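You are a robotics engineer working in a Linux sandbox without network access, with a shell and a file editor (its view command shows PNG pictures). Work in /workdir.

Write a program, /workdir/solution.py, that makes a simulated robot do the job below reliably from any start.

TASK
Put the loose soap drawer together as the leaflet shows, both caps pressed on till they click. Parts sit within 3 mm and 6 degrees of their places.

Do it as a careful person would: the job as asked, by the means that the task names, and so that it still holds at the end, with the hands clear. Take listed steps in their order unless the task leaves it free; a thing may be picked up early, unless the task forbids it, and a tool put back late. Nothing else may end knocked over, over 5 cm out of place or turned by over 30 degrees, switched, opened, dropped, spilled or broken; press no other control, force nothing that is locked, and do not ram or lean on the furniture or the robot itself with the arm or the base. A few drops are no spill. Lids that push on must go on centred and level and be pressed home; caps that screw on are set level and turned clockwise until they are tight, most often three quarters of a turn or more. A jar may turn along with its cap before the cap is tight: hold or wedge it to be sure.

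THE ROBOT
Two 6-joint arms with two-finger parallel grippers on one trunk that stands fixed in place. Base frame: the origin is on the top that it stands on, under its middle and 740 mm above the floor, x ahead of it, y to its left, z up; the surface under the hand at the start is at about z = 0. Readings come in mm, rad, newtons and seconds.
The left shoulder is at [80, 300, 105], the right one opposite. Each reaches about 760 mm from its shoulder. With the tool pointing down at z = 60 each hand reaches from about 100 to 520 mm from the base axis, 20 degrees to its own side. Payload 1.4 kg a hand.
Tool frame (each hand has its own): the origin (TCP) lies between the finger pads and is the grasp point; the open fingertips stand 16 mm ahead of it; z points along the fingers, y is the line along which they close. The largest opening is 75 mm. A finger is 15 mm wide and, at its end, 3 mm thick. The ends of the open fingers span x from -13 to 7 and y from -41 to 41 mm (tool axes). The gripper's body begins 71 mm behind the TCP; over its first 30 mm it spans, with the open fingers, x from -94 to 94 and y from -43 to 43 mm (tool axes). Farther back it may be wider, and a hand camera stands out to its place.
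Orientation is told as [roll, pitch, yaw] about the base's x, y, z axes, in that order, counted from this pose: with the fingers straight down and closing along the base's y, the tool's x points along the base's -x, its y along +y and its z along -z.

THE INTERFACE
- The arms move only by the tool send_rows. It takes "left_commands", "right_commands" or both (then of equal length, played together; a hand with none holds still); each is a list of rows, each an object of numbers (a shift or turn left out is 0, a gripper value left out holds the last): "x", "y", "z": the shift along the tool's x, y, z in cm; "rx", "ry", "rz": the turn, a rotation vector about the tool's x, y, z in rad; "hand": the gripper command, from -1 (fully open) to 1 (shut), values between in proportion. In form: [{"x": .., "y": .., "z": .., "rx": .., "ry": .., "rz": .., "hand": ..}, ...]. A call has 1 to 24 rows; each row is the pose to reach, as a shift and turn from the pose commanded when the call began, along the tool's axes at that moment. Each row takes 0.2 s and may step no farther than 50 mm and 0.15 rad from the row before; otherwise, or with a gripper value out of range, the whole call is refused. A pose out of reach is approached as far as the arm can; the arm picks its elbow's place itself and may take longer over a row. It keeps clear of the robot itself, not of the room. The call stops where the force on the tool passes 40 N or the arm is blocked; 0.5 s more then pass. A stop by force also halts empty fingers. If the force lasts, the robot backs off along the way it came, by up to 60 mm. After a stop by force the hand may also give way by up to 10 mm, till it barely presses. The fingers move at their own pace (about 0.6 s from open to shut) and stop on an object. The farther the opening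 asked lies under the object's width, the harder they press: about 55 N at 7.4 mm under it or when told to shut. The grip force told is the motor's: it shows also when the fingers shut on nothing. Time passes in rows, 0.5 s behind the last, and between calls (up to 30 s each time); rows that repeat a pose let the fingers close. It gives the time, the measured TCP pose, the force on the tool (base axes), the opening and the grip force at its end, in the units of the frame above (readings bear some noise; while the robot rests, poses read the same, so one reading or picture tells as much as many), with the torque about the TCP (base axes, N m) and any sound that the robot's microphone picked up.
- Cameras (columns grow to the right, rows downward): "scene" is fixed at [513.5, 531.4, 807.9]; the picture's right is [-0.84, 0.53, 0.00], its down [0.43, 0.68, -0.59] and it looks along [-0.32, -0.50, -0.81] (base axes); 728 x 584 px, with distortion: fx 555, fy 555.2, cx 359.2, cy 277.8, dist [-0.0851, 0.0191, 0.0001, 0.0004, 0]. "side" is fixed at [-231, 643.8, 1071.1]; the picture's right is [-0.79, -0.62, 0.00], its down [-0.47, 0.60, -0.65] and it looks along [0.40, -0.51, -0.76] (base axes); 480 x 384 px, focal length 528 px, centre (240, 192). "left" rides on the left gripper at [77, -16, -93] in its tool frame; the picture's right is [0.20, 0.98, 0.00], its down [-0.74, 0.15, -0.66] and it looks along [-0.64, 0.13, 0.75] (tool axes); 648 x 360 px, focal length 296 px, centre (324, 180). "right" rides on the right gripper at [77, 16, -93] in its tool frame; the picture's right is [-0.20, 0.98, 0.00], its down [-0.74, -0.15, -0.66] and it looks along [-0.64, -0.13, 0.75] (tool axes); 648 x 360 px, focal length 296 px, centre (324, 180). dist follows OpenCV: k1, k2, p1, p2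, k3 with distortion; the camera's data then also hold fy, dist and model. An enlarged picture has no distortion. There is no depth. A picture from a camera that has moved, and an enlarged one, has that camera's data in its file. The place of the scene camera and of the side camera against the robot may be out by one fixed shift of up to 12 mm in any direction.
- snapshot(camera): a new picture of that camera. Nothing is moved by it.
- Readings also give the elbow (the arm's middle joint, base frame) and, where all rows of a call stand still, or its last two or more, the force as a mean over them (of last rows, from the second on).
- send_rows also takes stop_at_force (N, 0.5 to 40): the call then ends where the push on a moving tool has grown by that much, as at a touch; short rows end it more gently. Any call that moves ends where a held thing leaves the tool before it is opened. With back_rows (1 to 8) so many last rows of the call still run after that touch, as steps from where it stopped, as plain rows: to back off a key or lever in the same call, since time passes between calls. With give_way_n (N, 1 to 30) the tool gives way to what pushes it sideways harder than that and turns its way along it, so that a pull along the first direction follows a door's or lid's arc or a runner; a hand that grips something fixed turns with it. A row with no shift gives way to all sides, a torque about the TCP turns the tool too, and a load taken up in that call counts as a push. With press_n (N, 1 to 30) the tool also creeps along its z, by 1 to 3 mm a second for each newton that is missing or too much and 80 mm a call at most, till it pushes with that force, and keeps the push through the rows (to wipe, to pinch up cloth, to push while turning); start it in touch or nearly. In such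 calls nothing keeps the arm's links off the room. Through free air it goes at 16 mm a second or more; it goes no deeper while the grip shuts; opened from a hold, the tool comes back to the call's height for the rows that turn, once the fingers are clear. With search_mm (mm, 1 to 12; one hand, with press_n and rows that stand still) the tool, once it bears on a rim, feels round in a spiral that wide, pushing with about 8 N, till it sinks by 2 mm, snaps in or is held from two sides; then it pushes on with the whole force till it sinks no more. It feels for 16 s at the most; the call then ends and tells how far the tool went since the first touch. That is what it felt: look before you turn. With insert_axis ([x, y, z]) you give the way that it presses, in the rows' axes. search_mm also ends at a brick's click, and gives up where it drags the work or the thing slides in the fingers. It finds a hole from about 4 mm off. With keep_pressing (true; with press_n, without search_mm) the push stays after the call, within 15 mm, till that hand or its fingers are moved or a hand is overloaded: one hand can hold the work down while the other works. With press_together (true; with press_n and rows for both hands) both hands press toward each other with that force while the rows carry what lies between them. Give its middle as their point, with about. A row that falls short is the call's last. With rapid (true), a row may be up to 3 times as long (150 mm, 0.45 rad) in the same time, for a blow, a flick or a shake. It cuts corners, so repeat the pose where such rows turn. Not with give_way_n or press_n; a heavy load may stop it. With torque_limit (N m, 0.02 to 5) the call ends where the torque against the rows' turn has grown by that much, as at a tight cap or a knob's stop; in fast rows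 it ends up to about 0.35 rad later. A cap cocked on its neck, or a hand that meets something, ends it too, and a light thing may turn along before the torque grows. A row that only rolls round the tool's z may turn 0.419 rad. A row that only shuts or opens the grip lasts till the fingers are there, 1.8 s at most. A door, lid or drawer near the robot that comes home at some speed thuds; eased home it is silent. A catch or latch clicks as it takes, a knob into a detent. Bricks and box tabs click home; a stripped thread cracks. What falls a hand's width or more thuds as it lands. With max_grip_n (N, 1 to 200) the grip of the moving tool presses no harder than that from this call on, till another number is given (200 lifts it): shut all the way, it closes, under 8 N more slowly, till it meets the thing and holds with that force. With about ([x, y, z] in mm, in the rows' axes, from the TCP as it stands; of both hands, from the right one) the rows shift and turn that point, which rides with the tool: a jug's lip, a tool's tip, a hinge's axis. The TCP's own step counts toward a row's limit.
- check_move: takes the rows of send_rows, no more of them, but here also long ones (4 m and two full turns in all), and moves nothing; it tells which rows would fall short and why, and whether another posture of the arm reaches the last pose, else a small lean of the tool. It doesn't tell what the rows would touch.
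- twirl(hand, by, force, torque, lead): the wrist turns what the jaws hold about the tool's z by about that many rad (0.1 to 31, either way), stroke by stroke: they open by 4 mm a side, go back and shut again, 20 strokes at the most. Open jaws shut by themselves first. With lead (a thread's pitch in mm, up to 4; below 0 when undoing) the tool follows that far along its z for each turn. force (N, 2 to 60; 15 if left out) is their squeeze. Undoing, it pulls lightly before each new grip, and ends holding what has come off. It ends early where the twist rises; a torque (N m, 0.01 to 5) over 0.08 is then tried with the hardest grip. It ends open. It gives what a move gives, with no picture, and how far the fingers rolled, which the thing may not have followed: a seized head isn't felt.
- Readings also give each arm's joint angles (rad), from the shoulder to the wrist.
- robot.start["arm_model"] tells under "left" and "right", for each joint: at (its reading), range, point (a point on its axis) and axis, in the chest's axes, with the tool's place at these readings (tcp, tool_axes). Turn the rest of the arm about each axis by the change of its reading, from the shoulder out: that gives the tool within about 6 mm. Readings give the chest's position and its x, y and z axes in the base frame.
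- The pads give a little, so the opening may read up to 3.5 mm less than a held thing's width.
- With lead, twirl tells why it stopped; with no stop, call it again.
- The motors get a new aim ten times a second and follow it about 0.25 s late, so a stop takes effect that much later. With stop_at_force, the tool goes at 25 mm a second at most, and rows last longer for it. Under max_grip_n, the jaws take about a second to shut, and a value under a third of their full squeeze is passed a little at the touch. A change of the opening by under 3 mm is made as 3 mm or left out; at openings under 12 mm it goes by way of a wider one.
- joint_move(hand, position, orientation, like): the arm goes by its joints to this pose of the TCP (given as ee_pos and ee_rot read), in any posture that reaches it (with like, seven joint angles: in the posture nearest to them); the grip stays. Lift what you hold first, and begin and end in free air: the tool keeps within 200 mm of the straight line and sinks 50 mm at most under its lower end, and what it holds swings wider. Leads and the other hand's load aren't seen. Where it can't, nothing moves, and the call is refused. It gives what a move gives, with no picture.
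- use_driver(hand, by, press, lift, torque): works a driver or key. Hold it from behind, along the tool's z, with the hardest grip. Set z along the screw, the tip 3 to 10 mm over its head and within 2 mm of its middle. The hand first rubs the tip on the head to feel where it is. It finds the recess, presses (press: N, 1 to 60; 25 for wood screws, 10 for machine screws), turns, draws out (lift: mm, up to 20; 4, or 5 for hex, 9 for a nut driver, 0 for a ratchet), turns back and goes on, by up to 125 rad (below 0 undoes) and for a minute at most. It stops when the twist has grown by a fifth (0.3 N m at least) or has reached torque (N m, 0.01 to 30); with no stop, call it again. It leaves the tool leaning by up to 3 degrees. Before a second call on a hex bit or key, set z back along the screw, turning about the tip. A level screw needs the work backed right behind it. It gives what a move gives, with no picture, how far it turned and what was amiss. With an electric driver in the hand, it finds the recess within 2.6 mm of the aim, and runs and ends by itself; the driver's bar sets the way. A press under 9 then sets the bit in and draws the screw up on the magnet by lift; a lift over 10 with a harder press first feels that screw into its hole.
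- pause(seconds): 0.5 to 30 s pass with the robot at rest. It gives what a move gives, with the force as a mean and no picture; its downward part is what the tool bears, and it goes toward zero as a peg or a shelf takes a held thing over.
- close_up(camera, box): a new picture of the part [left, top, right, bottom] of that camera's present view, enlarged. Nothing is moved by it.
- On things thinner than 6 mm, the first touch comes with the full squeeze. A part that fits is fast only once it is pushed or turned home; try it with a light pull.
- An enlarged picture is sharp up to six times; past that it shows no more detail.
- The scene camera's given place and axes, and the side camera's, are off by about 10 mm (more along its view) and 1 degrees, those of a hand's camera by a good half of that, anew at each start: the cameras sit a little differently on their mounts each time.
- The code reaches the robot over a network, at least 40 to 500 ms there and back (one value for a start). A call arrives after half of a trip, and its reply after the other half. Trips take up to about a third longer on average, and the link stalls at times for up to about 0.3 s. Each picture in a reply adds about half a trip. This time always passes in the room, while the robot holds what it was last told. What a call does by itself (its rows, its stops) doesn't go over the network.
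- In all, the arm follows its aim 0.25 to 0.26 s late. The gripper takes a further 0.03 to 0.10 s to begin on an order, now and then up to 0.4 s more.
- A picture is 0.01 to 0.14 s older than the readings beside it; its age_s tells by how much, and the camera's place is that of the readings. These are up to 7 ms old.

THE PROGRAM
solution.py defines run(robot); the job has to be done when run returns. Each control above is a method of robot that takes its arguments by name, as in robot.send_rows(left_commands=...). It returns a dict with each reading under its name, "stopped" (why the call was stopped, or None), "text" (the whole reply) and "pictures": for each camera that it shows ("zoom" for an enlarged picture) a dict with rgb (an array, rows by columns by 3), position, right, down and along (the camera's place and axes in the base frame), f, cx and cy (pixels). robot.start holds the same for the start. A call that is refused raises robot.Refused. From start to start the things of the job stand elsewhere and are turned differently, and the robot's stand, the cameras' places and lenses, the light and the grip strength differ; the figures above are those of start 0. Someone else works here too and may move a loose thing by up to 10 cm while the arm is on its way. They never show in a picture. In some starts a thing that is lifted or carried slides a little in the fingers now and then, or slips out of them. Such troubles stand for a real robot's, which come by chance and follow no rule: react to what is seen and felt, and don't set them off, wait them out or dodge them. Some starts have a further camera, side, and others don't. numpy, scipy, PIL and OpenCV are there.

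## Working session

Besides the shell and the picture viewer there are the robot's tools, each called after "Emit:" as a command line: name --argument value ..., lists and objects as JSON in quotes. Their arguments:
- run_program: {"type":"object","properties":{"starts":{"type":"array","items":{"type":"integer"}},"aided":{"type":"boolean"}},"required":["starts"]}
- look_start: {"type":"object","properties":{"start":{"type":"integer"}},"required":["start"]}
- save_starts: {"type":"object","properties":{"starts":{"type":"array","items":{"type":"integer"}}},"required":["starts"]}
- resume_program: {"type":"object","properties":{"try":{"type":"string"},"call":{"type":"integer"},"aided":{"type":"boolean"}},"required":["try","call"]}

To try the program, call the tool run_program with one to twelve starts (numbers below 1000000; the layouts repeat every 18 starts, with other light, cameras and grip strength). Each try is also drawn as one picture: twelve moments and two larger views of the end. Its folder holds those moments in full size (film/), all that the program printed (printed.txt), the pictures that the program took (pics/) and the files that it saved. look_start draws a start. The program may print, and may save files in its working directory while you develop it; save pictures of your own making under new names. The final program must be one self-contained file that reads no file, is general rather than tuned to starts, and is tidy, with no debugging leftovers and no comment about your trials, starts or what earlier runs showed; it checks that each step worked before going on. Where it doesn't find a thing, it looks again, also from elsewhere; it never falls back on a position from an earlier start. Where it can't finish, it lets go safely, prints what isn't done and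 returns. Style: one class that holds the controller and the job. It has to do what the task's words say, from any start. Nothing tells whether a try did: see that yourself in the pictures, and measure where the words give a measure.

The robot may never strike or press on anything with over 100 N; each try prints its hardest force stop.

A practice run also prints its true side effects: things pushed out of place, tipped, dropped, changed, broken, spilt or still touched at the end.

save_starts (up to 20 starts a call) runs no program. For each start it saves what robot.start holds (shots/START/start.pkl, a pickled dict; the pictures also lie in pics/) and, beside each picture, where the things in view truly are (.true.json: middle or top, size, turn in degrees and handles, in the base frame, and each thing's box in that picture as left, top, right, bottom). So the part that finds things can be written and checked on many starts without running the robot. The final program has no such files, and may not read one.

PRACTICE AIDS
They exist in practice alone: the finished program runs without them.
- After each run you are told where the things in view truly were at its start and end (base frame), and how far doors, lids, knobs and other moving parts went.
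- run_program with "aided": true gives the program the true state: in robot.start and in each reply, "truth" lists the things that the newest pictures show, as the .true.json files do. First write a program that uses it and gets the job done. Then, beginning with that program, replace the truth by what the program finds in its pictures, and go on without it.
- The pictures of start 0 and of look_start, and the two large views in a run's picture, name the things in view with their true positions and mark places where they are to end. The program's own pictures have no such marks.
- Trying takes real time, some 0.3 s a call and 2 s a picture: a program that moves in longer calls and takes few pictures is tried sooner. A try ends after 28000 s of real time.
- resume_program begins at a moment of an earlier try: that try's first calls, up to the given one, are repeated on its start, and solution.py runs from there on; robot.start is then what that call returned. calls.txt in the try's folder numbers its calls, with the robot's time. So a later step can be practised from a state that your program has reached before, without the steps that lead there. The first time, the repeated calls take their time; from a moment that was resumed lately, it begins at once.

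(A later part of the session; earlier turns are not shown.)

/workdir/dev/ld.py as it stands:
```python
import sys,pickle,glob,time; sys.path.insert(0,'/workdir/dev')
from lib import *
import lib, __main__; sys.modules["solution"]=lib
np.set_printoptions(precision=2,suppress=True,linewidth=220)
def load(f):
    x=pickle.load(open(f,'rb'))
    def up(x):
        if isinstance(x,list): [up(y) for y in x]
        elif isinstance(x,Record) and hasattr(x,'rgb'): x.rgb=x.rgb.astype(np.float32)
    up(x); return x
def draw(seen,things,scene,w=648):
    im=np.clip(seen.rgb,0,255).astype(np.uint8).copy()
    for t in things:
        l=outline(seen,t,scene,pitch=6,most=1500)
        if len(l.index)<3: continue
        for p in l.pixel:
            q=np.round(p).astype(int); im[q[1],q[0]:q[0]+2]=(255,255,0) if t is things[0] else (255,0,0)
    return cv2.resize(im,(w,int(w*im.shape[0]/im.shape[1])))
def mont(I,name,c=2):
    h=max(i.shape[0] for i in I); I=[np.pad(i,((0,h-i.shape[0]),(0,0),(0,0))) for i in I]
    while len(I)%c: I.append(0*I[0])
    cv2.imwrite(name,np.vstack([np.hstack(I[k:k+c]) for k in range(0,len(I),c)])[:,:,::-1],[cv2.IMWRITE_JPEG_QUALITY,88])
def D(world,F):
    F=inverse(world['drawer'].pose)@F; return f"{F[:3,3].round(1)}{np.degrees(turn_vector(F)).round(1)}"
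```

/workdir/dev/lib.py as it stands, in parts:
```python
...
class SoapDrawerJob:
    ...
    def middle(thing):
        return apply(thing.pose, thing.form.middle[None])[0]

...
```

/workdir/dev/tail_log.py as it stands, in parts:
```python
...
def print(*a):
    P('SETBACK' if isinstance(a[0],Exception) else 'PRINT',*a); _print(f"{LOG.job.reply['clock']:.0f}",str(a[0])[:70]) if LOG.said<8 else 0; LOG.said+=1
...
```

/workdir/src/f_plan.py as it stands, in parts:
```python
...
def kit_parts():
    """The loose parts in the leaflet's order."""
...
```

Emit:
run_program --starts '[180,181,182,183,184,185,186,188]'

```text
start 180: the program ran to its end; ended at 1572 s after 673 calls; force stops 0; side effects: none; picture: runs/020_start180/film.png
truly, at the start (base frame, mm): long divider middle [272.0, 226.0, 22.0], turned -88.0 degrees; short divider middle [395.0, 366.0, 40.0], turned -88.0 degrees; liquid gate middle [315.0, 364.0, 40.0], turned -88.0 degrees; softener cup middle [348.0, -78.0, 39.0], turned -78.0 degrees; prewash sieve middle [268.0, -210.0, 38.0], turned 18.0 degrees; level float middle [219.0, 298.0, 23.0], turned 19.0 degrees; drawer front panel middle [452.0, -102.0, 47.0], turned -88.0 degrees; siphon cap middle [403.0, -4.0, 21.0], turned -140.0 degrees; release catch middle [415.0, -142.0, 22.0], turned 147.0 degrees; soap drawer middle [352.0, 114.0, 42.0], turned -88.0 degrees; soap drawer parts board middle [342.0, 115.0, 12.0], turned -88.0 degrees; soap drawer leaflet middle [607.0, 107.0, 133.0], turned -85.0 degrees; small yellow t-shirt middle [264.0, 600.0, 30.0], its own corners (two of the hem, then the upper outer ends) [[210.0, 582.0, 1.0], [221.0, 645.0, 1.0], [243.0, 694.0, 1.0], [309.0, 583.0, 1.0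]], the middle of its top edge [250.0, 650.0, 33.0], 21% lying open; shower head parts board middle [559.0, 406.0, -198.0], turned -88.0 degrees
truly, at the end (base frame, mm): long divider middle [353.0, 102.0, 44.0], turned -88.0 degrees; short divider middle [395.0, 366.0, 40.0], turned -88.0 degrees; liquid gate middle [376.0, 137.0, 18.0], turned -176.0 degrees; softener cup middle [348.0, -79.0, 39.0], turned -78.0 degrees; prewash sieve middle [268.0, -210.0, 38.0], turned 18.0 degrees; level float middle [219.0, 298.0, 23.0], turned 19.0 degrees; drawer front panel middle [452.0, -103.0, 47.0], turned -88.0 degrees; siphon cap middle [403.0, -4.0, 21.0], turned -140.0 degrees; release catch middle [415.0, -142.0, 22.0], turned 147.0 degrees; hand towel middle [115.0, -481.0, 433.0], its own corners [[-6.0, -487.0, 305.0], [233.0, -488.0, 307.0], [230.0, -465.0, 315.0], [-3.0, -476.0, 316.0]], 6% lying open; soap drawer middle [352.0, 114.0, 42.0], turned -88.0 degrees; soap drawer parts board middle [342.0, 114.0, 12.0], turned -88.0 degrees; small yellow t-shirt middle [264.0, 600.0, 30.0], its own corners (two of the hem, then the upper outer ends) [[210.0, 582.0, 1.0], [221.0, 645.0, 1.0], [243.0, 694.0, 1.0], [309.0, 583.0, 1.0]], the middle of its top edge [250.0, 650.0, 33.0], 21% lying open; soap drawer leaflet middle [607.0, 107.0, 133.0], turned -85.0 degrees
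416 the liquid gate has slipped from the left hand
454 the liquid gate cannot be reached
469 the liquid gate cannot be reached
568 the liquid gate cannot be reached
1163 the liquid gate cannot be reached
1199 the liquid gate cannot be reached
1212 the liquid gate cannot be reached
1493 the liquid gate cannot be reached
seated 1 cpu 202

start 181: the program ran to its end; ended at 891 s after 509 calls; force stops 0; side effects: none; picture: runs/020_start181/film.png
truly, at the start (base frame, mm): long divider middle [274.0, 235.0, 40.0], turned -89.0 degrees; short divider middle [332.0, 341.0, 40.0], turned -89.0 degrees; liquid gate middle [252.0, 340.0, 40.0], turned -89.0 degrees; softener cup middle [247.0, -65.0, 39.0], turned -89.0 degrees; prewash sieve middle [197.0, -227.0, 38.0], turned 34.0 degrees; level float middle [182.0, 289.0, 23.0], turned 114.0 degrees; drawer front panel middle [395.0, -245.0, 46.0], turned -57.0 degrees; siphon cap middle [240.0, -122.0, 21.0], turned 35.0 degrees; release catch middle [199.0, -155.0, 22.0], turned -113.0 degrees; soap drawer leaflet middle [547.0, 124.0, 133.0], turned -90.0 degrees; soap drawer middle [285.0, 90.0, 42.0], turned -89.0 degrees; soap drawer parts board middle [275.0, 90.0, 12.0], turned -89.0 degrees; small yellow t-shirt middle [205.0, 576.0, 30.0], its own corners (two of the hem, then the upper outer ends) [[151.0, 559.0, 1.0], [162.0, 622.0, 1.0], [185.0, 671.0, 1.0], [249.0, 559.0, 1.0]], the middle of its top edge [192.0, 627.0, 33.0], 21% lying open
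truly, at the end (base frame, mm): long divider middle [285.0, 78.0, 44.0], turned -89.0 degrees; short divider middle [264.0, 47.0, 44.0], turned 91.0 degrees; liquid gate middle [335.0, 122.0, 44.0], turned 91.0 degrees; softener cup middle [325.0, 45.0, 43.0], turned -89.0 degrees; prewash sieve middle [229.0, 46.0, 42.0], turned 91.0 degrees; level float middle [254.0, 122.0, 27.0], turned 76.0 degrees; drawer front panel middle [187.0, 89.0, 49.0], turned -89.0 degrees; siphon cap middle [350.0, 46.0, 49.0], turned 107.0 degrees; release catch middle [360.0, 123.0, 60.0], turned -30.0 degrees; soap drawer middle [285.0, 90.0, 42.0], turned -89.0 degrees; hand towel middle [39.0, -501.0, 433.0], its own corners [[-82.0, -506.0, 305.0], [157.0, -511.0, 307.0], [154.0, -488.0, 315.0], [-79.0, -495.0, 316.0]], 6% lying open; soap drawer parts board middle [275.0, 90.0, 12.0], turned -89.0 degrees; soap drawer leaflet middle [547.0, 124.0, 133.0], turned -90.0 degrees; small yellow t-shirt middle [205.0, 576.0, 30.0], its own corners (two of the hem, then the upper outer ends) [[151.0, 559.0, 1.0], [162.0, 622.0, 1.0], [185.0, 671.0, 1.0], [249.0, 559.0, 1.0]], the middle of its top edge [192.0, 627.0, 33.0], 21% lying open
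171 the liquid gate has slipped from the left hand
482 the right arm has no free way
482 the right arm has no free way
647 the left arm has no free way
647 the left arm has no free way
728 the front panel has moved
891 The soap drawer is put together.
seated 9 cpu 139

start 182: the program ran to its end; ended at 1321 s after 707 calls; force stops 0; side effects: none; picture: runs/020_start182/film.png
truly, at the start (base frame, mm): long divider middle [350.0, 124.0, 40.0], turned -97.0 degrees; short divider middle [423.0, 221.0, 40.0], turned -97.0 degrees; liquid gate middle [343.0, 230.0, 40.0], turned -97.0 degrees; softener cup middle [309.0, -181.0, 39.0], turned -42.0 degrees; prewash sieve middle [217.0, -314.0, 38.0], turned -161.0 degrees; level float middle [228.0, 126.0, 23.0], turned -23.0 degrees; drawer front panel middle [421.0, -273.0, 47.0], turned 82.0 degrees; siphon cap middle [393.0, -167.0, 22.0], turned -27.0 degrees; release catch middle [278.0, -363.0, 10.0], turned 59.0 degrees; small yellow t-shirt middle [328.0, 471.0, 30.0], its own corners (two of the hem, then the upper outer ends) [[273.0, 462.0, 1.0], [293.0, 522.0, 1.0], [322.0, 568.0, 1.0], [370.0, 448.0, 1.0]], the middle of its top edge [323.0, 523.0, 33.0], 21% lying open; soap drawer middle [342.0, -21.0, 42.0], turned -97.0 degrees; soap drawer parts board middle [332.0, -20.0, 12.0], turned -97.0 degrees; soap drawer leaflet middle [588.0, -33.0, 133.0], turned -96.0 degrees; shower head body middle [585.0, 236.0, -169.0], turned -97.0 degrees; shower head parts board middle [591.0, 235.0, -198.0], turned -97.0 degrees
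truly, at the end (base frame, mm): long divider middle [342.0, -33.0, 44.0], turned -97.0 degrees; short divider middle [316.0, -61.0, 44.0], turned -97.0 degrees; liquid gate middle [396.0, 4.0, 44.0], turned -97.0 degrees; softener cup middle [376.0, -71.0, 43.0], turned -97.0 degrees; prewash sieve middle [281.0, -57.0, 42.0], turned -97.0 degrees; level float middle [316.0, 14.0, 27.0], turned -38.0 degrees; drawer front panel middle [245.0, -10.0, 49.0], turned -97.0 degrees; siphon cap middle [400.0, -74.0, 49.0], turned -37.0 degrees; release catch middle [421.0, 2.0, 60.0], turned 126.0 degrees; small yellow t-shirt middle [328.0, 471.0, 30.0], its own corners (two of the hem, then the upper outer ends) [[273.0, 462.0, 1.0], [293.0, 522.0, 1.0], [322.0, 568.0, 1.0], [370.0, 448.0, 1.0]], the middle of its top edge [323.0, 523.0, 33.0], 21% lying open; soap drawer middle [343.0, -21.0, 42.0], turned -97.0 degrees; soap drawer parts board middle [332.0, -20.0, 12.0], turned -97.0 degrees; hand towel middle [18.0, -574.0, 433.0], its own corners [[-103.0, -562.0, 305.0], [133.0, -599.0, 307.0], [134.0, -576.0, 315.0], [-98.0, -552.0, 316.0]], 6% lying open; soap drawer leaflet middle [588.0, -33.0, 133.0], turned -96.0 degrees
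529 the release catch is not as it seemed
648 not found: release catch
694 the release catch is not as it seemed
747 the release catch is not as it seemed
796 the release catch is not as it seemed
842 the release catch is not as it seemed
889 the release catch is not as it seemed
935 the release catch is not as it seemed
seated 9 cpu 181

start 183: the program ran to its end; ended at 724 s after 399 calls; force stops 0; side effects: none; picture: runs/020_start183/film.png
truly, at the start (base frame, mm): long divider middle [332.0, 204.0, 40.0], turned -89.0 degrees; short divider middle [390.0, 310.0, 40.0], turned -89.0 degrees; liquid gate middle [310.0, 308.0, 40.0], turned -89.0 degrees; softener cup middle [309.0, -97.0, 39.0], turned -89.0 degrees; prewash sieve middle [292.0, -284.0, 35.0], turned -100.0 degrees; level float middle [143.0, 254.0, 11.0], turned -157.0 degrees; drawer front panel middle [444.0, -159.0, 47.0], turned -89.0 degrees; siphon cap middle [360.0, -161.0, 33.0], turned -89.0 degrees; release catch middle [260.0, -206.0, 22.0], turned 57.0 degrees; soap drawer middle [346.0, 59.0, 42.0], turned -89.0 degrees; soap drawer parts board middle [336.0, 59.0, 12.0], turned -89.0 degrees; soap drawer leaflet middle [599.0, 90.0, 133.0], turned -92.0 degrees; small yellow t-shirt middle [260.0, 544.0, 30.0], its own corners (two of the hem, then the upper outer ends) [[207.0, 527.0, 1.0], [218.0, 590.0, 1.0], [240.0, 639.0, 1.0], [305.0, 528.0, 1.0]], the middle of its top edge [247.0, 595.0, 33.0], 21% lying open
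truly, at the end (base frame, mm): long divider middle [347.0, 48.0, 44.0], turned -89.0 degrees; short divider middle [325.0, 17.0, 44.0], turned 91.0 degrees; liquid gate middle [395.0, 92.0, 44.0], turned 91.0 degrees; softener cup middle [385.0, 17.0, 43.0], turned -90.0 degrees; prewash sieve middle [291.0, 15.0, 42.0], turned 91.0 degrees; level float middle [143.0, 254.0, 11.0], turned -157.0 degrees; drawer front panel middle [444.0, -159.0, 47.0], turned -89.0 degrees; siphon cap middle [410.0, 17.0, 49.0], turned -70.0 degrees; release catch middle [421.0, 93.0, 60.0], turned 145.0 degrees; hand towel middle [104.0, -535.0, 433.0], its own corners [[-17.0, -541.0, 305.0], [222.0, -543.0, 307.0], [220.0, -520.0, 315.0], [-14.0, -530.0, 316.0]], 6% lying open; soap drawer middle [346.0, 59.0, 42.0], turned -89.0 degrees; small yellow t-shirt middle [260.0, 544.0, 30.0], its own corners (two of the hem, then the upper outer ends) [[207.0, 527.0, 1.0], [218.0, 590.0, 1.0], [240.0, 639.0, 1.0], [305.0, 528.0, 1.0]], the middle of its top edge [247.0, 595.0, 33.0], 21% lying open; soap drawer parts board middle [336.0, 59.0, 12.0], turned -89.0 degrees; soap drawer leaflet middle [599.0, 90.0, 133.0], turned -92.0 degrees
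576 the right arm was stopped on its way: stopped in row 22 (left hand): t
579 the right hand has met something on its way to the level float
595 the right arm was stopped on its way: stopped in row 12 (left hand): t
602 the right hand has met something on its way to the level float
623 the right arm was stopped on its way: stopped in row 15 (left hand): t
628 the right arm fell short
633 the right arm fell short
643 the right hand has met something on its way to the level float
seated 7 cpu 91

start 184: the program ran to its end; ended at 729 s after 416 calls; force stops 0; side effects: none; picture: runs/020_start184/film.png
truly, at the start (base frame, mm): long divider middle [295.0, 140.0, 40.0], turned -83.0 degrees; short divider middle [341.0, 252.0, 40.0], turned -83.0 degrees; liquid gate middle [261.0, 242.0, 40.0], turned -83.0 degrees; softener cup middle [268.0, -182.0, 39.0], turned 6.0 degrees; prewash sieve middle [309.0, -318.0, 38.0], turned 1.0 degrees; level float middle [116.0, 173.0, 11.0], turned 62.0 degrees; drawer front panel middle [445.0, -208.0, 47.0], turned -83.0 degrees; siphon cap middle [362.0, -219.0, 33.0], turned -83.0 degrees; release catch middle [395.0, -274.0, 22.0], turned 53.0 degrees; small yellow t-shirt middle [186.0, 471.0, 30.0], its own corners (two of the hem, then the upper outer ends) [[135.0, 448.0, 1.0], [139.0, 512.0, 1.0], [156.0, 563.0, 1.0], [233.0, 459.0, 1.0]], the middle of its top edge [168.0, 520.0, 33.0], 21% lying open; soap drawer middle [324.0, -2.0, 42.0], turned -83.0 degrees; soap drawer parts board middle [314.0, -3.0, 12.0], turned -83.0 degrees; soap drawer leaflet middle [585.0, -21.0, 133.0], turned -84.0 degrees
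truly, at the end (base frame, mm): long divider middle [326.0, -13.0, 44.0], turned -83.0 degrees; short divider middle [308.0, -47.0, 44.0], turned -83.0 degrees; liquid gate middle [370.0, 36.0, 44.0], turned -82.0 degrees; softener cup middle [366.0, -42.0, 43.0], turned -83.0 degrees; prewash sieve middle [274.0, -51.0, 42.0], turned -82.0 degrees; level float middle [290.0, 26.0, 27.0], turned 101.0 degrees; drawer front panel middle [227.0, -14.0, 49.0], turned -83.0 degrees; siphon cap middle [391.0, -39.0, 49.0], turned -60.0 degrees; release catch middle [394.0, 40.0, 60.0], turned -13.0 degrees; small yellow t-shirt middle [186.0, 471.0, 30.0], its own corners (two of the hem, then the upper outer ends) [[135.0, 448.0, 1.0], [139.0, 512.0, 1.0], [156.0, 563.0, 1.0], [233.0, 459.0, 1.0]], the middle of its top edge [168.0, 520.0, 33.0], 21% lying open; hand towel middle [148.0, -619.0, 433.0], its own corners [[29.0, -637.0, 305.0], [266.0, -614.0, 307.0], [261.0, -591.0, 315.0], [31.0, -626.0, 316.0]], 6% lying open; soap drawer middle [324.0, -2.0, 42.0], turned -83.0 degrees; soap drawer parts board middle [314.0, -3.0, 12.0], turned -83.0 degrees; soap drawer leaflet middle [585.0, -21.0, 133.0], turned -84.0 degrees
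435 the prewash sieve has slipped from the right hand
729 The soap drawer is put together.
seated 9 cpu 87

start 185: the program ran to its end; ended at 1083 s after 531 calls; force stops 0; side effects: none; picture: runs/020_start185/film.png
truly, at the start (base frame, mm): long divider middle [342.0, 150.0, 40.0], turned -80.0 degrees; short divider middle [383.0, 264.0, 40.0], turned -80.0 degrees; liquid gate middle [304.0, 250.0, 40.0], turned -80.0 degrees; softener cup middle [381.0, -170.0, 39.0], turned -158.0 degrees; prewash sieve middle [387.0, -303.0, 38.0], turned 154.0 degrees; level float middle [207.0, 298.0, 23.0], turned -160.0 degrees; drawer front panel middle [508.0, -191.0, 47.0], turned -80.0 degrees; siphon cap middle [451.0, -143.0, 22.0], turned -24.0 degrees; release catch middle [454.0, -218.0, 22.0], turned -94.0 degrees; small yellow t-shirt middle [219.0, 475.0, 30.0], its own corners (two of the hem, then the upper outer ends) [[168.0, 450.0, 1.0], [170.0, 514.0, 1.0], [184.0, 566.0, 1.0], [266.0, 466.0, 1.0]], the middle of its top edge [198.0, 524.0, 33.0], 21% lying open; soap drawer middle [377.0, 9.0, 42.0], turned -80.0 degrees; soap drawer parts board middle [368.0, 7.0, 12.0], turned -80.0 degrees; soap drawer leaflet middle [635.0, 34.0, 133.0], turned -79.0 degrees; shower head parts board middle [539.0, 327.0, -198.0], turned -80.0 degrees
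truly, at the end (base frame, mm): long divider middle [379.0, -3.0, 44.0], turned -80.0 degrees; short divider middle [363.0, -37.0, 44.0], turned -79.0 degrees; liquid gate middle [421.0, 48.0, 44.0], turned -80.0 degrees; softener cup middle [422.0, -30.0, 43.0], turned -80.0 degrees; prewash sieve middle [330.0, -45.0, 42.0], turned -80.0 degrees; level float middle [343.0, 35.0, 27.0], turned 175.0 degrees; drawer front panel middle [280.0, -8.0, 49.0], turned -80.0 degrees; siphon cap middle [447.0, -25.0, 49.0], turned -18.0 degrees; release catch middle [446.0, 53.0, 60.0], turned -145.0 degrees; small yellow t-shirt middle [219.0, 475.0, 30.0], its own corners (two of the hem, then the upper outer ends) [[168.0, 450.0, 1.0], [170.0, 514.0, 1.0], [184.0, 566.0, 1.0], [266.0, 466.0, 1.0]], the middle of its top edge [198.0, 524.0, 33.0], 21% lying open; hand towel middle [230.0, -615.0, 433.0], its own corners [[111.0, -639.0, 305.0], [348.0, -605.0, 307.0], [342.0, -583.0, 315.0], [113.0, -628.0, 316.0]], 6% lying open; soap drawer middle [378.0, 9.0, 42.0], turned -80.0 degrees; soap drawer parts board middle [368.0, 7.0, 12.0], turned -80.0 degrees
106 the long divider has slipped from the left hand
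186 the left arm fell short
854 the front panel has moved
863 the right arm fell short
889 the front panel has moved
895 the right arm fell short
1083 The soap drawer is put together.
seated 9 cpu 118

start 186: the program ran to its end; ended at 165 s after 76 calls; force stops 0; side effects: none; picture: runs/020_start186/film.png
truly, at the start (base frame, mm): long divider middle [341.0, 167.0, 40.0], turned -82.0 degrees; short divider middle [385.0, 279.0, 40.0], turned -82.0 degrees; liquid gate middle [305.0, 268.0, 40.0], turned -82.0 degrees; softener cup middle [355.0, -135.0, 39.0], turned -82.0 degrees; prewash sieve middle [420.0, -281.0, 38.0], turned 7.0 degrees; level float middle [184.0, 137.0, 11.0], turned -78.0 degrees; drawer front panel middle [496.0, -179.0, 47.0], turned -82.0 degrees; siphon cap middle [429.0, -184.0, 22.0], turned -41.0 degrees; release catch middle [366.0, -328.0, 9.0], turned -168.0 degrees; small yellow t-shirt middle [226.0, 495.0, 30.0], its own corners (two of the hem, then the upper outer ends) [[175.0, 471.0, 1.0], [178.0, 535.0, 1.0], [194.0, 587.0, 1.0], [273.0, 484.0, 1.0]], the middle of its top edge [207.0, 544.0, 33.0], 21% lying open; soap drawer middle [372.0, 25.0, 42.0], turned -82.0 degrees; soap drawer parts board middle [362.0, 23.0, 12.0], turned -82.0 degrees; soap drawer leaflet middle [620.0, 52.0, 133.0], turned -85.0 degrees; shower head parts board middle [543.0, 338.0, -198.0], turned -82.0 degrees
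truly, at the end (base frame, mm): long divider middle [374.0, 13.0, 44.0], turned -82.0 degrees; short divider middle [385.0, 279.0, 40.0], turned -82.0 degrees; liquid gate middle [305.0, 268.0, 40.0], turned -82.0 degrees; softener cup middle [355.0, -135.0, 39.0], turned -82.0 degrees; prewash sieve middle [420.0, -281.0, 38.0], turned 7.0 degrees; level float middle [184.0, 137.0, 11.0], turned -78.0 degrees; drawer front panel middle [496.0, -179.0, 47.0], turned -82.0 degrees; siphon cap middle [434.0, -185.0, 21.0], turned -7.0 degrees; release catch middle [366.0, -328.0, 9.0], turned -168.0 degrees; small yellow t-shirt middle [226.0, 495.0, 30.0], its own corners (two of the hem, then the upper outer ends) [[175.0, 471.0, 1.0], [178.0, 535.0, 1.0], [194.0, 587.0, 1.0], [273.0, 484.0, 1.0]], the middle of its top edge [207.0, 544.0, 33.0], 21% lying open; hand towel middle [207.0, -595.0, 433.0], its own corners [[88.0, -616.0, 305.0], [325.0, -588.0, 307.0], [319.0, -566.0, 315.0], [89.0, -604.0, 316.0]], 6% lying open; soap drawer middle [372.0, 25.0, 42.0], turned -82.0 degrees; soap drawer parts board middle [362.0, 23.0, 12.0], turned -82.0 degrees
146 there is no way to bring the liquid gate to its seat
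146 there is no way to bring the liquid gate to its seat
146 there is no way to bring the liquid gate to its seat
146 there is no way to bring the liquid gate to its seat
146 there is no way to bring the liquid gate to its seat
146 there is no way to bring the liquid gate to its seat
146 there is no way to bring the liquid gate to its seat
146 there is no way to bring the liquid gate to its seat
seated 1 cpu 42

start 188: the program ran to its end; ended at 825 s after 453 calls; force stops 0; side effects: none; picture: runs/020_start188/film.png
truly, at the start (base frame, mm): long divider middle [409.0, 176.0, 40.0], turned -104.0 degrees; short divider middle [493.0, 263.0, 40.0], turned -104.0 degrees; liquid gate middle [415.0, 282.0, 40.0], turned -104.0 degrees; softener cup middle [320.0, -138.0, 39.0], turned -155.0 degrees; prewash sieve middle [225.0, -255.0, 38.0], turned 121.0 degrees; level float middle [281.0, 322.0, 11.0], turned 56.0 degrees; drawer front panel middle [419.0, -204.0, 47.0], turned -104.0 degrees; siphon cap middle [417.0, 135.0, 22.0], turned -22.0 degrees; release catch middle [286.0, -273.0, 22.0], turned -115.0 degrees; small yellow t-shirt middle [430.0, 523.0, 30.0], its own corners (two of the hem, then the upper outer ends) [[374.0, 520.0, 1.0], [401.0, 578.0, 1.0], [436.0, 620.0, 1.0], [469.0, 495.0, 1.0]], the middle of its top edge [431.0, 575.0, 33.0], 21% lying open; soap drawer middle [383.0, 33.0, 42.0], turned -104.0 degrees; soap drawer parts board middle [373.0, 35.0, 12.0], turned -104.0 degrees; soap drawer leaflet middle [642.0, -13.0, 133.0], turned -106.0 degrees
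truly, at the end (base frame, mm): long divider middle [380.0, 21.0, 44.0], turned -104.0 degrees; short divider middle [351.0, -3.0, 44.0], turned 76.0 degrees; liquid gate middle [439.0, 51.0, 44.0], turned 75.0 degrees; softener cup middle [410.0, -21.0, 43.0], turned -104.0 degrees; prewash sieve middle [318.0, 5.0, 42.0], turned 76.0 degrees; level float middle [362.0, 71.0, 27.0], turned 80.0 degrees; drawer front panel middle [287.0, 57.0, 49.0], turned -104.0 degrees; siphon cap middle [434.0, -27.0, 49.0], turned 141.0 degrees; release catch middle [464.0, 45.0, 60.0], turned 177.0 degrees; small yellow t-shirt middle [430.0, 523.0, 30.0], its own corners (two of the hem, then the upper outer ends) [[374.0, 520.0, 1.0], [401.0, 578.0, 1.0], [436.0, 620.0, 1.0], [469.0, 495.0, 1.0]], the middle of its top edge [431.0, 575.0, 33.0], 21% lying open; soap drawer middle [383.0, 33.0, 42.0], turned -104.0 degrees; soap drawer parts board middle [373.0, 35.0, 12.0], turned -104.0 degrees
366 the siphon cap is not seen where it should be
825 The soap drawer is put together.
seated 9 cpu 101
```

```bash
cd /workdir; grep -v "glance\|TEXT" runs/020_start180/log.txt | cut -c1-215 | sed -n '1,150p'
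```

```text
  49.2#21 surveyed [('long d', 0.65), ('liquid', 0.59), ('short ', 0.65), ('soften', 0.85), ('siphon', 0.77), ('prewas', 0.72), ('releas', 0.79), ('level ', 0.86), ('front ', 0.77)]
  84.2#27   i1 long divider 0.74/278 lead 55
  84.2#27  inspected long divider [-75.1 140.9   7.3][85.1 -4.3 -3.7] 0.74 55.0
  84.2#27  drag
  92.2#30   glide l [ 0.4 -1.6  0.6] [-0.  -0.4  0.2] F [ 0.  -1.1  0.3]  {'stop_at_force': 10} 
  93.9#31   glide l [ 0.1 -1.  -0.3] [-0.  -0.1  0.2] F [1.1 1.1 0. ]   
  93.9#31   push
  95.6#32    glide l [ 1.4  1.1 -7.2] [ 0.  -0.3  0.1] F [-0.6  0.7  1.3]  {'pace': 2.5, 'touching': True, 'stop_at_force': 4} stopped in row 5 (left hand): the force on the tool changed by as much
  98.7#33   glide l [-27.1   1.3  -3.5] [-0.   6.2 -1.5] F [-0.9 -0.2  4.9]  {'touching': True, 'stop_at_force': 15} stopped in row 11 (left hand): the force on the tool changed by as muc
 101.1#34   glide l [ 2.8 -0.7  0.7] [-0.2 -1.   0.1] F [-0.2  0.1 -0.4]   
 116.4#41   i2 long divider 0.65/362 lead 56
 116.4#41  inspected long divider [-74.8 139.6   7.5][84.9 -5.3 -5.3] 0.65 56.0
 116.4#41  drag
 129.8#45   glide l [-0.2 -0.2  1.1] [-0.2  0.1 -0.2] F [-0.4  0.1 -0.2]  {'stop_at_force': 10} 
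 129.8#45   push
 131.7#46    glide l [ 0.4  1.3 -5.9] [ 0.1 -0.2 -0.1] F [0.1 0.9 3.7]  {'pace': 2.5, 'touching': True, 'stop_at_force': 4} stopped in row 5 (left hand): the force on the tool changed by as much
 133.5#47   glide l [  0.5 -30.8  -4. ] [-2.6 -0.2 -0.2] F [0.9 1.2 4. ]  {'touching': True, 'stop_at_force': 15} stopped in row 5 (left hand): the force on the tool changed by as much
 135.7#48   glide l [ 0.8 -0.4  1.4] [ 0.1 -0.   0.1] F [-0.3 -0.5 -1.2]   
 156.2#56   i3 long divider 0.71/402 lead 60
 156.2#56  inspected long divider [-75.3 139.3   7.5][85.4 -5.  -4.7] 0.71 60.0
 156.2#56  drag
 165.8#59   glide l [ 0.5 -1.1 -1.7] [-0.1  0.   0.3] F [ 0.3 -0.4  0.7]  {'stop_at_force': 10} 
 167.5#60   glide l [-0.6  0.1 -0.2] [ 0.1 -0.2 -0.2] F [-0.2  0.5  0.8]   
 167.5#60   push
 169.3#61    glide l [ 0.9  0.1 -7.1] [ 0.  -0.5 -0. ] F [-0.6  0.3  2.5]  {'pace': 2.5, 'touching': True, 'stop_at_force': 4} stopped in row 5 (left hand): the force on the tool changed by as much
 171.8#62   glide l [-29.1   0.8  -3.7] [-0.1  5.3 -0.7] F [-0.4  0.1  4.1]  {'touching': True, 'stop_at_force': 15} stopped in row 8 (left hand): the force on the tool changed by as much
 174.4#63   glide l [ 1.7 -0.7  1.6] [-0.1 -0.9 -0.2] F [-0.1 -1.1 -1.2]   
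 195.1#71   i4 long divider 0.70/352 lead 61
 195.1#71  inspected long divider [-75.9 139.2   7.5][85.2 -4.8 -4.9] 0.7 61.0
 195.1#71  drag
 205.3#74   glide l [ 0.1 -0.4 -1.5] [0.1 0.2 0.2] F [-0.2  0.1  0.4]  {'stop_at_force': 10} 
 206.9#75   glide l [-0.  -1.1  0.5] [ 0.  -0.2 -0.1] F [1.  0.4 0.6]   
 206.9#75   push
 208.7#76    glide l [ 0.9  0.2 -6.9] [ 0.  -0.1  0.1] F [-1.3  1.3  2.2]  {'pace': 2.5, 'touching': True, 'stop_at_force': 4} stopped in row 4 (left hand): the force on the tool changed by as much
 211.5#77   glide l [-28.3   1.5  -4. ] [-0.3  6.3 -0.3] F [-1.   0.2  4.2]  {'touching': True, 'stop_at_force': 15} stopped in row 10 (left hand): the force on the tool changed by as muc
 214.0#78   glide l [ 2.2 -1.   1.4] [-0.  -0.9 -0.1] F [ 0.3  0.2 -0.9]   
 233.1#85   i5 long divider 0.71/412 lead 64
 233.1#85  inspected long divider [-77.7 138.8   7.8][85.  -4.7 -4.3] 0.71 64.0
 233.1#85  drag
 249.2#89   glide l [-0.3  0.6  0.2] [-0.2 -0.3  0.1] F [0.  0.2 1.1]  {'stop_at_force': 10} 
 250.8#90   glide l [ 0.2  1.4 -0.3] [-0.1  0.   0.3] F [0.2 0.5 0.2]   
 250.8#90   push
 252.6#91    glide l [ 0.1  0.  -6.3] [ 0.1 -0.5 -0. ] F [-1.5  0.6  1.9]  {'pace': 2.5, 'touching': True, 'stop_at_force': 4} stopped in row 5 (left hand): the force on the tool changed by as much
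 255.8#92   glide l [-21.2   2.   -2.8] [ 0.3  5.2 -0.4] F [ 3.1  2.7 12.5]  {'touching': True, 'stop_at_force': 15} 
 258.2#93   glide l [ 9.4 -1.5  1.3] [-0.4 -2.5  0. ] F [-0.3  0.5  0.3]   
 273.1#100   i6 long divider 0.72/402 lead 70
 273.1#100  inspected long divider [-83.1 137.5  10.4][90.4 -8.2  0.3] 0.72 70.0
 273.1#100   way long divider left hand_over 7.3 
 273.1#100  take left long divider [-47.  13.  28.] [ 0.17 -0.98  0.  ] 55
 286.2#104   m7 le le  0.80/387 moved 0.9 [-83.1 137.6  10. ][90.1 -8.3  0.5] [0.84, 0.84]
 290.4#105   glide l [ 1.   0.2 -0.3] [ 0.1 -0.2 -0. ] F [-0.1  0.6  0.2]  {'stop_at_force': 10} 
 290.4#106   m8 le  0.76/281 moved 2.0 [-81.7 137.5   9.9][89.5 -7.8 -0.2] [0.79]
 292.8#107   glide l [ 0.6 -0.   0.8] [-0.1 -0.1  0.1] F [ 0.  -0.2  0.9]   
 294.9#108   glide l [0.  0.2 0.2] [-0.1 -0.   0.2] F [-0.7  0.   1.5]  {'stop_at_force': 10} 
 296.6#109  got 54.0
 300.6#110  glide l [ 0.5 -0.1  0.2] [ 0.2 -0.2  0.2] F [-0.7 -0.4 -1. ] [-82.2 137.2  67.5][89.3 -8.  -0.6] {'pace': 5, 'stop_at_force': 25} 
 300.6#110   way long divider left hand_over 4.2 
 300.6#110  hand_over
 307.8#111   take right long divider [ 3.  0. 52.] [ 0.5   0.   -0.87] 4
 311.5#114    m9  ri  0.79/382 moved 2.0 [-114.4 -115.3   71.5][36.9 23.2 -5.2] [0.8, 0.78]
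 315.5#115    glide r [ 1.2  0.1 -0.4] [-0.1 -0.2  0.2] F [0.3 0.6 1. ]  {'stop_at_force': 10} 
 315.5#117    m10 ri  0.74/153 moved 2.2 [-113.4 -116.2   72.3][36.4 22.8 -5.2] [0.78]
 318.2#118    glide r [0.8 0.  0.6] [-0.2 -0.1 -0.2] F [-0.7 -1.   0. ]   
 320.3#119    glide r [ 0.3  0.6 -0.1] [-0.2  0.1 -0.2] F [0.  0.  0.5]  {'stop_at_force': 10} 
 321.9#120   got 3.0
 321.9#120   let_go
 326.0#122    glide l [-0.3  0.2 -1.6] [ 0.6 -0.1 -0.5] F [-0.6 -0.3 -1.5]   
 330.5#123   way long divider right insert 1.5 0.0
 330.5#123  insert
 341.1#131   m11 le sc le sc  0.86/868 moved 0.7 [-3.7 -7.8 70.7][ 0.8 -0.5  0.5] [0.82, 0.89, 0.82, 0.89]
 346.1#132   glide r [-0.9 -0.1 -0.8] [ 0.2 -0.1  0.1] F [-1.2 -2.3 -1.1] [  0.8 -12.1  67.8][-0.2  0.1 -0.1] {'stop_at_force': 10} 
 346.1#136   m12 le sc le sc  0.88/872 moved 0.8 [  0.5 -11.5  67.6][-0.1 -0.   0. ] [0.82, 0.9, 0.82, 0.9]
 346.1#136   lower
 350.6#137    glide r [-0.5  0.1  1.3] [ 0.6 -0.3 -0. ] F [0.7 1.7 0.7] [  0.1 -12.7  61.2][-0.6  0.4  0. ] {'stop_at_force': 8} 
 352.8#138    glide r [ 1.1  1.6 -0.4] [ 0.4 -0.4 -0. ] F [0.1 0.4 6.8] [ -1.5 -13.9  55.4][-0.3  0.4  0. ] {'touching': True, 'stop_at_force': 8} 
 354.5#139    glide r [ 0.8  2.  -0.3] [ 0.1 -0.1  0.1] F [-0.2  0.9  8.4] [ -0.9 -14.1  55.2][-0.1  0.1 -0.1] {'stop_at_force': 8} 
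 356.1#140    glide r [ 1.1  1.7 -0. ] [ 0.2 -0.2 -0.1] F [ 1.7 -0.4  5.8] [ -1.3 -13.8  54.9][-0.1  0.2  0.1] {'stop_at_force': 8} 
 357.8#141    glide r [1.2 1.2 0. ] [ 0.3 -0.2 -0. ] F [-1.7 -3.1  2.6] [ -1.4 -13.4  54.8][-0.2  0.2  0. ] {'stop_at_force': 8} 
 359.5#142    glide r [-0.5 -0.4  5.4] [ 0.3 -0.4  0.1] F [1.1 2.4 0. ] [  0.2 -11.8  49.5][-0.2  0.4 -0.1] {'stop_at_force': 8} 
 361.4#143    glide r [ 0.1 -1.1  3.4] [ 0.3 -0.4 -0. ] F [1.6 3.7 0. ] [ -0.4 -11.1  43.9][-0.2  0.4  0. ] {'touching': True, 'stop_at_force': 8} 
 364.9#144    glide r [ 0.1 -0.4 -1.6] [-0.1  0.   0.1] F [2.1 2.7 5.9] [ -0.  -11.5   5.6][ 0.1 -0.  -0.1] {'touching': True, 'stop_at_force': 8} 
 364.9#144   let_go
 369.1#146    glide r [-1.6 -1.1  0.4] [-0.3  0.2 -0. ] F [0.3 0.4 1. ]   
 369.1#150   m13 ri le sc le  0.89/824 moved 1.0 [  0.6 -12.6   4.2][-0.2 -0.2  0.2] [0.84, 0.89, 0.89, 0.89]
 369.1#150   misfit long divider [0.2 0.7 0.3]
 369.1#150  SITS long divider [  0.5 -12.4   4.2][-0.1 -0.1  0.1]
 390.4#157   i14 liquid gate 0.78/244 lead 26
 390.4#157  inspected liquid gate [-29.9 250.5  -0.1][ 0.2 -0.1  0. ] 0.78 26.0
 390.4#157   way liquid gate left insert 0.8 0.0
 390.4#157  take left liquid gate [-0. -2. 53.] [ 0.    0.17 -0.98] 4
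 396.0#160   m15 le le  0.86/196 moved 0.3 [-30.  250.2  -0.1][0.2 0.  0. ] [0.91, 0.91]
 399.9#161   glide l [-1.   0.4  0. ] [-0.1  0.2  0.2] F [-0.2  0.7  1.2]  {'stop_at_force': 10} 
 399.9#162   m16 le  0.85/127 moved 0.3 [-30.  250.    0.1][ 0.2  0.1 -0. ] [0.9]
 402.2#163   glide l [ 0.2 -1.  -0.2] [ 0.   0.1 -0.1] F [-0.2 -0.3 -0.3]   
 404.2#164   glide l [-0.3 -1.1 -0.3] [-0.1  0.   0. ] F [ 0.7 -0.3  1.1]  {'stop_at_force': 10} 
 405.9#165  got 3.0
 408.2#166  glide l [ 0.8 -0.3  0.8] [-0.1  0.   0. ] F [ 0.5 -0.1 -0.8] [-30.4 250.5  17.2][ 0.4  0.  -0.2] {'pace': 5, 'stop_at_force': 25} 
 408.2#166   way liquid gate left insert 0.5 0.0
 408.2#166  insert
 416.2#168   forget liquid gate
 416.2#168   travel left the liquid gate has slipped from the left hand [-0.47  0.37  1.32  1.32 -0.15 -1.06] [-0.47  0.23  1.38  1.36 -0.15 -1.06] ["left joints allow a turn about the tool's z of: [0.873, -3.316]",
 416.2#168  SETBACK the liquid gate has slipped from the left hand
 416.2#168  get_clear
 421.1#171   i17 liquid gate 0.84/68 lead 2
 433.4#177   i18 liquid gate 0.75/276 lead 6
 439.9#180   i19 liquid gate 0.74/349 lead 3
 447.1#183   i20 liquid gate 0.76/407 lead 8
 454.1#186   i21 liquid gate 0.75/567 lead 29
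 454.1#186  inspected liquid gate [18.7 53.8  6.2][ 64.3 -72.6  64.3] 0.75 29.0
 454.1#186  drag
 454.1#186  SETBACK the liquid gate cannot be reached
 454.1#186  get_clear
 468.7#192   i22 liquid gate 0.68/253 lead 14
 468.7#192  inspected liquid gate [19.9 53.6  6.8][ 65.3 -71.8  62.5] 0.68 14.0
 468.7#192  drag
 468.7#192  SETBACK the liquid gate cannot be reached
 468.7#192  get_clear
 485.1#199   i23 liquid gate 0.74/265 lead 17
 485.1#199  inspected liquid gate [18.7 53.7  6.1][ 64.3 -72.5  64.4] 0.74 17.0
 485.1#199  drag
 499.0#203   glide l [ 1.7 -0.3  0.8] [ 0.2 -0.3  0.1] F [-0.7  1.1 -0.3]  {'stop_at_force': 10} 
 500.7#204   glide l [-1.2  0.3 -0.5] [0.3 0.5 0.1] F [-0.5 -0.5  0.7]   
 500.7#204   push
 502.6#205    glide l [ 0.7 -0.5 -6.1] [ 0.  -0.  -0.1] F [-1.8  1.4  0.7]  {'pace': 2.5, 'touching': True, 'stop_at_force': 4} stopped in row 5 (left hand): the force on the tool changed by as much
 505.9#206   glide l [-23.6  -4.   -3.2] [-1.8  5.7 -1. ] F [ 5.4  3.4 12.7]  {'touching': True, 'stop_at_force': 15} 
 508.1#207   glide l [8.2 4.3 1.3] [ 1.2 -2.8  0.2] F [ 0.4  0.5 -1.1]   
 521.3#214   i24 liquid gate 0.50/162 lead 0
 527.5#217   i25 liquid gate 0.80/299 lead 19
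 527.5#217  inspected liquid gate [16.9 53.2  6.1][ 64.9 -72.1  65.1] 0.8 19.0
 527.5#217  drag
 541.9#221   glide l [-0.6 -0.8 -0.3] [ 0.   0.  -0.1] F [-1.1 -0.1  0. ]  {'stop_at_force': 10} 
 543.6#222   glide l [-0.8  0.3  0.1] [-0.  -0.1  0. ] F [0.2 0.6 0.3]   
 543.6#222   push
 545.5#223    glide l [ 0.4  0.6 -6.7] [ 0.3 -0.2  0.1] F [1.  1.3 4.7]  {'pace': 2.5, 'touching': True, 'stop_at_force': 4} stopped in row 5 (left hand): the force on the tool changed by as much
 547.7#224   glide l [-14.8 -24.5  -4.3] [-2.9  2.4 -0.4] F [-0.9  1.7  2.2]  {'touching': True, 'stop_at_force': 15} stopped in row 7 (left hand): the force on the tool changed by as much
 550.1#225   glide l [ 0.3 -0.6  2. ] [ 0.1 -0.3 -0. ] F [ 0.2 -0.5 -1.1]   
 562.5#232   i26 liquid gate 0.76/184 lead 7
 568.4#235   i27 liquid gate 0.77/334 lead 29
 568.4#235  inspected liquid gate [15.6 51.7  6.4][ 67.  -71.4  66.6] 0.77 29.0
 568.4#235  drag
 568.4#235  SETBACK the liquid gate cannot be reached
 568.4#235  get_clear
 584.2#242   i28 liquid gate 0.78/140 lead 6
 590.7#245   i29 liquid gate 0.75/270 lead 12
 590.7#245  inspected liquid gate [15.7 51.7  6.4][ 72.2  67.9 -71.7] 0.75 12.0
 590.7#245  drag
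 599.5#248   glide l [-1.4  0.2 -0.2] [ 0.1  0.1 -0.2] F [-0.4  1.1  0.3]  {'stop_at_force': 10} 
 601.1#249   glide l [-1.   0.6 -1.2] [ 0.1  0.2 -0.1] F [0.3 0.1 0.8]   
 602.8#250   glide l [-0.2  0.3  0.3] [0.2 0.2 0. ] F [ 0.4 -0.8  0.8]   
 602.8#250   push
```

```bash
cd /workdir; grep -v "glance\|TEXT\|glide" runs/020_start186/log.txt | cut -c1-215 | head -32; cat > dev/w.py <<'E'
from ld import *
def job_from(f):
    d=pickle.load(open(f,'rb')); job=SoapDrawerJob.__new__(SoapDrawerJob); vars(job).update(d); job.parts=kit_parts()
    for p,s in zip(job.parts,d['items']): vars(p).update(s)
    for a in job.arms:
        if a.held: a.held.item=next(p for p in job.parts if p.name==a.held.item.name)
    return job
if __name__=='__main__':
    job=job_from(sys.argv[1])
    for n,t in job.world.items(): print(n,SoapDrawerJob.middle(t).round(),D(job.world,t.pose),round(float(getattr(t,'score',0)),2))
E
cd dev; python3 w.py ../runs/020_start186/ck_liquid.pkl; echo;  grep -v "glance\|TEXT" ../runs/020_start183/log.txt | cut -c1-330 | sed -n '/level float/,$p' | head -40
```

```text
  43.4#21 surveyed [('long d', 0.82), ('liquid', 0.77), ('short ', 0.72), ('soften', 0.8), ('siphon', 0.71), ('prewas', 0.73), ('releas', 0.72), ('level ', 0.86), ('front ', 0.94)]
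  76.4#27   i1 long divider 0.87/233 lead 42
  76.4#27  inspected long divider [ -9.9 145.1   0.2][-0.  -0.  -0.1] 0.87 42.0
  76.4#27   way long divider left insert 2.1 0.0
  76.4#27  take left long divider [ 3.  0. 52.] [ 0.5   0.   -0.87] 4
  81.6#30   m2 le le  0.89/328 moved 1.6 [-10.1 144.8   0.8][ 0.2 -0.5 -0.1] [0.86, 0.86]
  84.8#32   m3 le  0.86/215 moved 1.0 [-10.1 144.9   0.6][ 0.2 -0.2  0.2] [0.86]
  89.7#35  got 3.0
  91.7#36   way long divider left insert 1.1 0.0
  91.7#36  insert
 102.1#45   m4 le ri ri sc  0.80/549 moved 1.9 [ -2.  -14.   70.1][ 0.1 -0.2 -0.3] [0.69, 0.87, 0.87, 0.87]
 104.7#50   m5 le ri ri sc  0.83/546 moved 0.6 [  0.6 -12.2  65.9][ 0.  -0.2  0.1] [0.77, 0.87, 0.87, 0.86]
 104.7#50   lower
 117.5#56   let_go
 121.1#59   m6 ri  0.96/69 moved 1.9 [ -0.  -12.1   4.7][0.5 0.3 0.6] [0.88]
 131.8#66   i7 long divider 0.88/193 lead 45
 131.8#66  inspected long divider [  1.1 -11.3   3.9][0.5 0.  0.1] 0.88 45.0
 131.8#66   misfit long divider [-0.1  1.2  0.5]
 131.8#66  SITS long divider [  0.1 -11.7   3.9][0.  0.  0.1]
 145.6#73   i8 liquid gate 0.89/236 lead 40
 145.6#73  inspected liquid gate [-29.9 250.    0. ][  -0.2    0.2 -179.9] 0.89 40.0
 145.6#73  SETBACK there is no way to bring the liquid gate to its seat
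 145.6#73  get_clear
 145.6#73  SETBACK there is no way to bring the liquid gate to its seat
 145.6#73  get_clear
 145.6#73  SETBACK there is no way to bring the liquid gate to its seat
 145.6#73  get_clear
 145.6#73  SETBACK there is no way to bring the liquid gate to its seat
 145.6#73  get_clear
 145.6#73  SETBACK there is no way to bring the liquid gate to its seat
 145.6#73  get_clear
 145.6#73  SETBACK there is no way to bring the liquid gate to its seat
table [350.   0. -20.] [-372.3   31.7  -12. ][ 0.   0.  -8.6] 0.0
mast [  0.   0. 450.] [-372.3   31.7  -12. ][ 0.   0.  -8.6] 0.0
drawer [373.  24.  42.] [0. 0. 0.][0. 0. 0.] 0.84
board [363.  23.   6.] [0. 0. 0.][0. 0. 0.] 1.02
clips [395.  28.  18.] [0. 0. 0.][0. 0. 0.] 0.0
leaflet [486.  19. 133.] [111.2 -22.4 -11.9][0.1 0.  8.4] 0.0
long divider [375.  13.  43.] [  0.1 -11.7   3.9][0.  0.  0.1] 0.0
front panel [ 498. -179.   46.] [  97.1 -220.4   -0.8][-0.6 -0.4  0.2] 0.94
softener cup [ 357. -135.   39.] [ -39.9 -155.    -0.1][-0.  -0.1 -0.1] 0.8
liquid gate [306. 268.  39.] [-29.5 250.7  -0.9][ -0.4   0.8 179.7] 0.77
prewash sieve [ 422. -280.   37.] [   3.1 -308.9   -0.6][ 0.1  0.4 88.7] 0.73
short divider [385. 280.  39.] [ 50.9 251.4  -0.8][   0.6    1.9 -180. ] 0.72
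siphon cap [ 431. -185.   21.] [  32.1 -195.3    8.7][ -16.8 -118.3  118.9] 0.71
level float [185. 136.  11.] [-179.9  138.    -1. ][-125.5   -4.2 -125.2] 0.86
release catch [ 368. -328.    8.] [ -56.8 -357.6   -3.8][   2.2 -123.7 -125.1] 0.72

 564.5#322   i44 level float 0.96/226 lead inf
 564.5#322  inspected level float [-198.4  199.   -11.8][  0.1   0.3 -16.7] 0.96 inf
 564.5#322   way level float right insert 2.7 0.0
 564.5#322  take right level float [-0. -5. 22.] [ 0.    0.5  -0.87] 24.0
 575.7#324   travel right the right arm was stopped on its way: stopped in row 22 (left hand): the arm was blocked (arm near the other arm); the commanded pose is now the measured one [ 1.45  0.74  1.08  0.75 -0.05 -0.13] [ 1.43  0.62  1.11  0.8  -0.06 -0.14] ["right joints allow a turn about the tool's z of: [1.92, -2.269]", 's
 575.7#324  SETBACK the right arm was stopped on its way: stopped in row 22 (left hand): the arm was blocked (arm near the other arm); the commanded pose is now the measured one
 575.7#324  get_clear
 575.7#324   way level float right insert 3.2 0.0
 575.7#324  take right level float [ 1. -5. 25.] [-0.13  0.48 -0.87] 24.0
 578.0#327   m45 ri ri  0.97/167 moved 0.6 [-198.5  198.4  -11.8][  0.1   0.1 -16.7] [0.91, 0.91]
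 579.4#328   glide r [  2.3  22.4 -34.3] [ 0.5 -0.2  3. ] F [-1.  -0.3  0. ]  {'stop_at_force': 10} 
 579.4#328  SETBACK the right hand has met something on its way to the level float
 579.4#328  get_clear
 580.5#329   glide l [-5.   0.   5.2] [-0.   0.6  0. ] F [-0.6 -0.1 -1.4]  {'stop_at_force': 15} 
 583.2#330   glide r [0.7 4.5 1.2] [ 0.8 -0.1  0.2] F [ 0.2  1.1 -0.1]  {'stop_at_force': 15} 
 590.9#336   i46 level float 0.93/220 lead inf
 590.9#336  inspected level float [-198.   198.1  -11.7][  0.1   0.1 -16.7] 0.93 inf
 590.9#336   way level float right insert 3.1 0.0
 590.9#336  take right level float [ 1. -5. 22.] [-0.13  0.48 -0.87] 24.0
 595.4#337   travel right the right arm was stopped on its way: stopped in row 12 (left hand): the arm was blocked (arm near the other arm); the commanded pose is now the measured one [1.41 0.73 1.09 0.75 0.1  0.13] [ 1.41  0.66  1.19  0.69  0.09 -0.1 ] ["right joints allow a turn about the tool's z of: [1.92, -0.175]", 'stops s
 595.4#337  SETBACK the right arm was stopped on its way: stopped in row 12 (left hand): the arm was blocked (arm near the other arm); the commanded pose is now the measured one
 595.4#337  get_clear
 597.9#338   glide r [ 1.1 -3.5 -2.3] [-1.1 -0.3  0.6] F [ 0.2  2.6 -0.2]  {'stop_at_force': 15} 
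 597.9#338   way level float right insert 3.9 0.0
 597.9#338  take right level float [-0. -5. 25.] [ 0.    0.5  -0.87] 24.0
 600.1#341   m47 ri ri  0.96/166 moved 0.8 [-198.7  198.3  -11.6][ -0.    0.  -16.7] [0.87, 0.87]
 601.6#342   glide r [  1.8  20.5 -33.4] [-0.9 -1.4  0.1] F [-0.9 -3.  -0.6]  {'stop_at_force': 10} 
 601.6#342  SETBACK the right hand has met something on its way to the level float
 601.6#342  get_clear
 603.0#343   glide l [-3.3 -0.3  0.9] [-0.   0.7 -0.1] F [ 0.1 -0.6 -0.5]  {'stop_at_force': 15} 
 605.8#344   glide r [-0.6  7.   1. ] [ 1.7 -0.6  0.3] F [0.2 1.3 0.1]  {'stop_at_force': 15} 
 617.7#351   i48 level float 0.97/212 lead inf
 617.7#351  inspected level float [-197.9  198.6  -11.5][  0.    0.1 -16.7] 0.97 inf
 617.7#351   way level float right insert 3.0 0.0
 617.7#351  take right level float [ 1. -5. 22.] [-0.13  0.48 -0.87] 24.0
 622.7#352   travel right the right arm was stopped on its way: stopped in row 15 (left hand): the arm was blocked (arm near the other arm); the commanded pose is now the measured one [1.41 0.74 1.07 0.76 0.1  0.13] [1.38 0.75 1.05 0.83 0.19 0.58] ["right joints allow a turn about the tool's z of: [2.618, -1.396]", 'stops so far
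 622.7#352  SETBACK the right arm was stopped on its way: stopped in row 15 (left hand): the arm was blocked (arm near the other arm); the commanded pose is now the measured one
 622.7#352  get_clear
 625.2#353   glide r [0.4 0.9 2.9] [ 0.6  0.1 -1.3] F [ 0.   0.1 -0.2]  {'stop_at_force': 15} 
 625.2#353   way level float right insert 6.2 0.0
```

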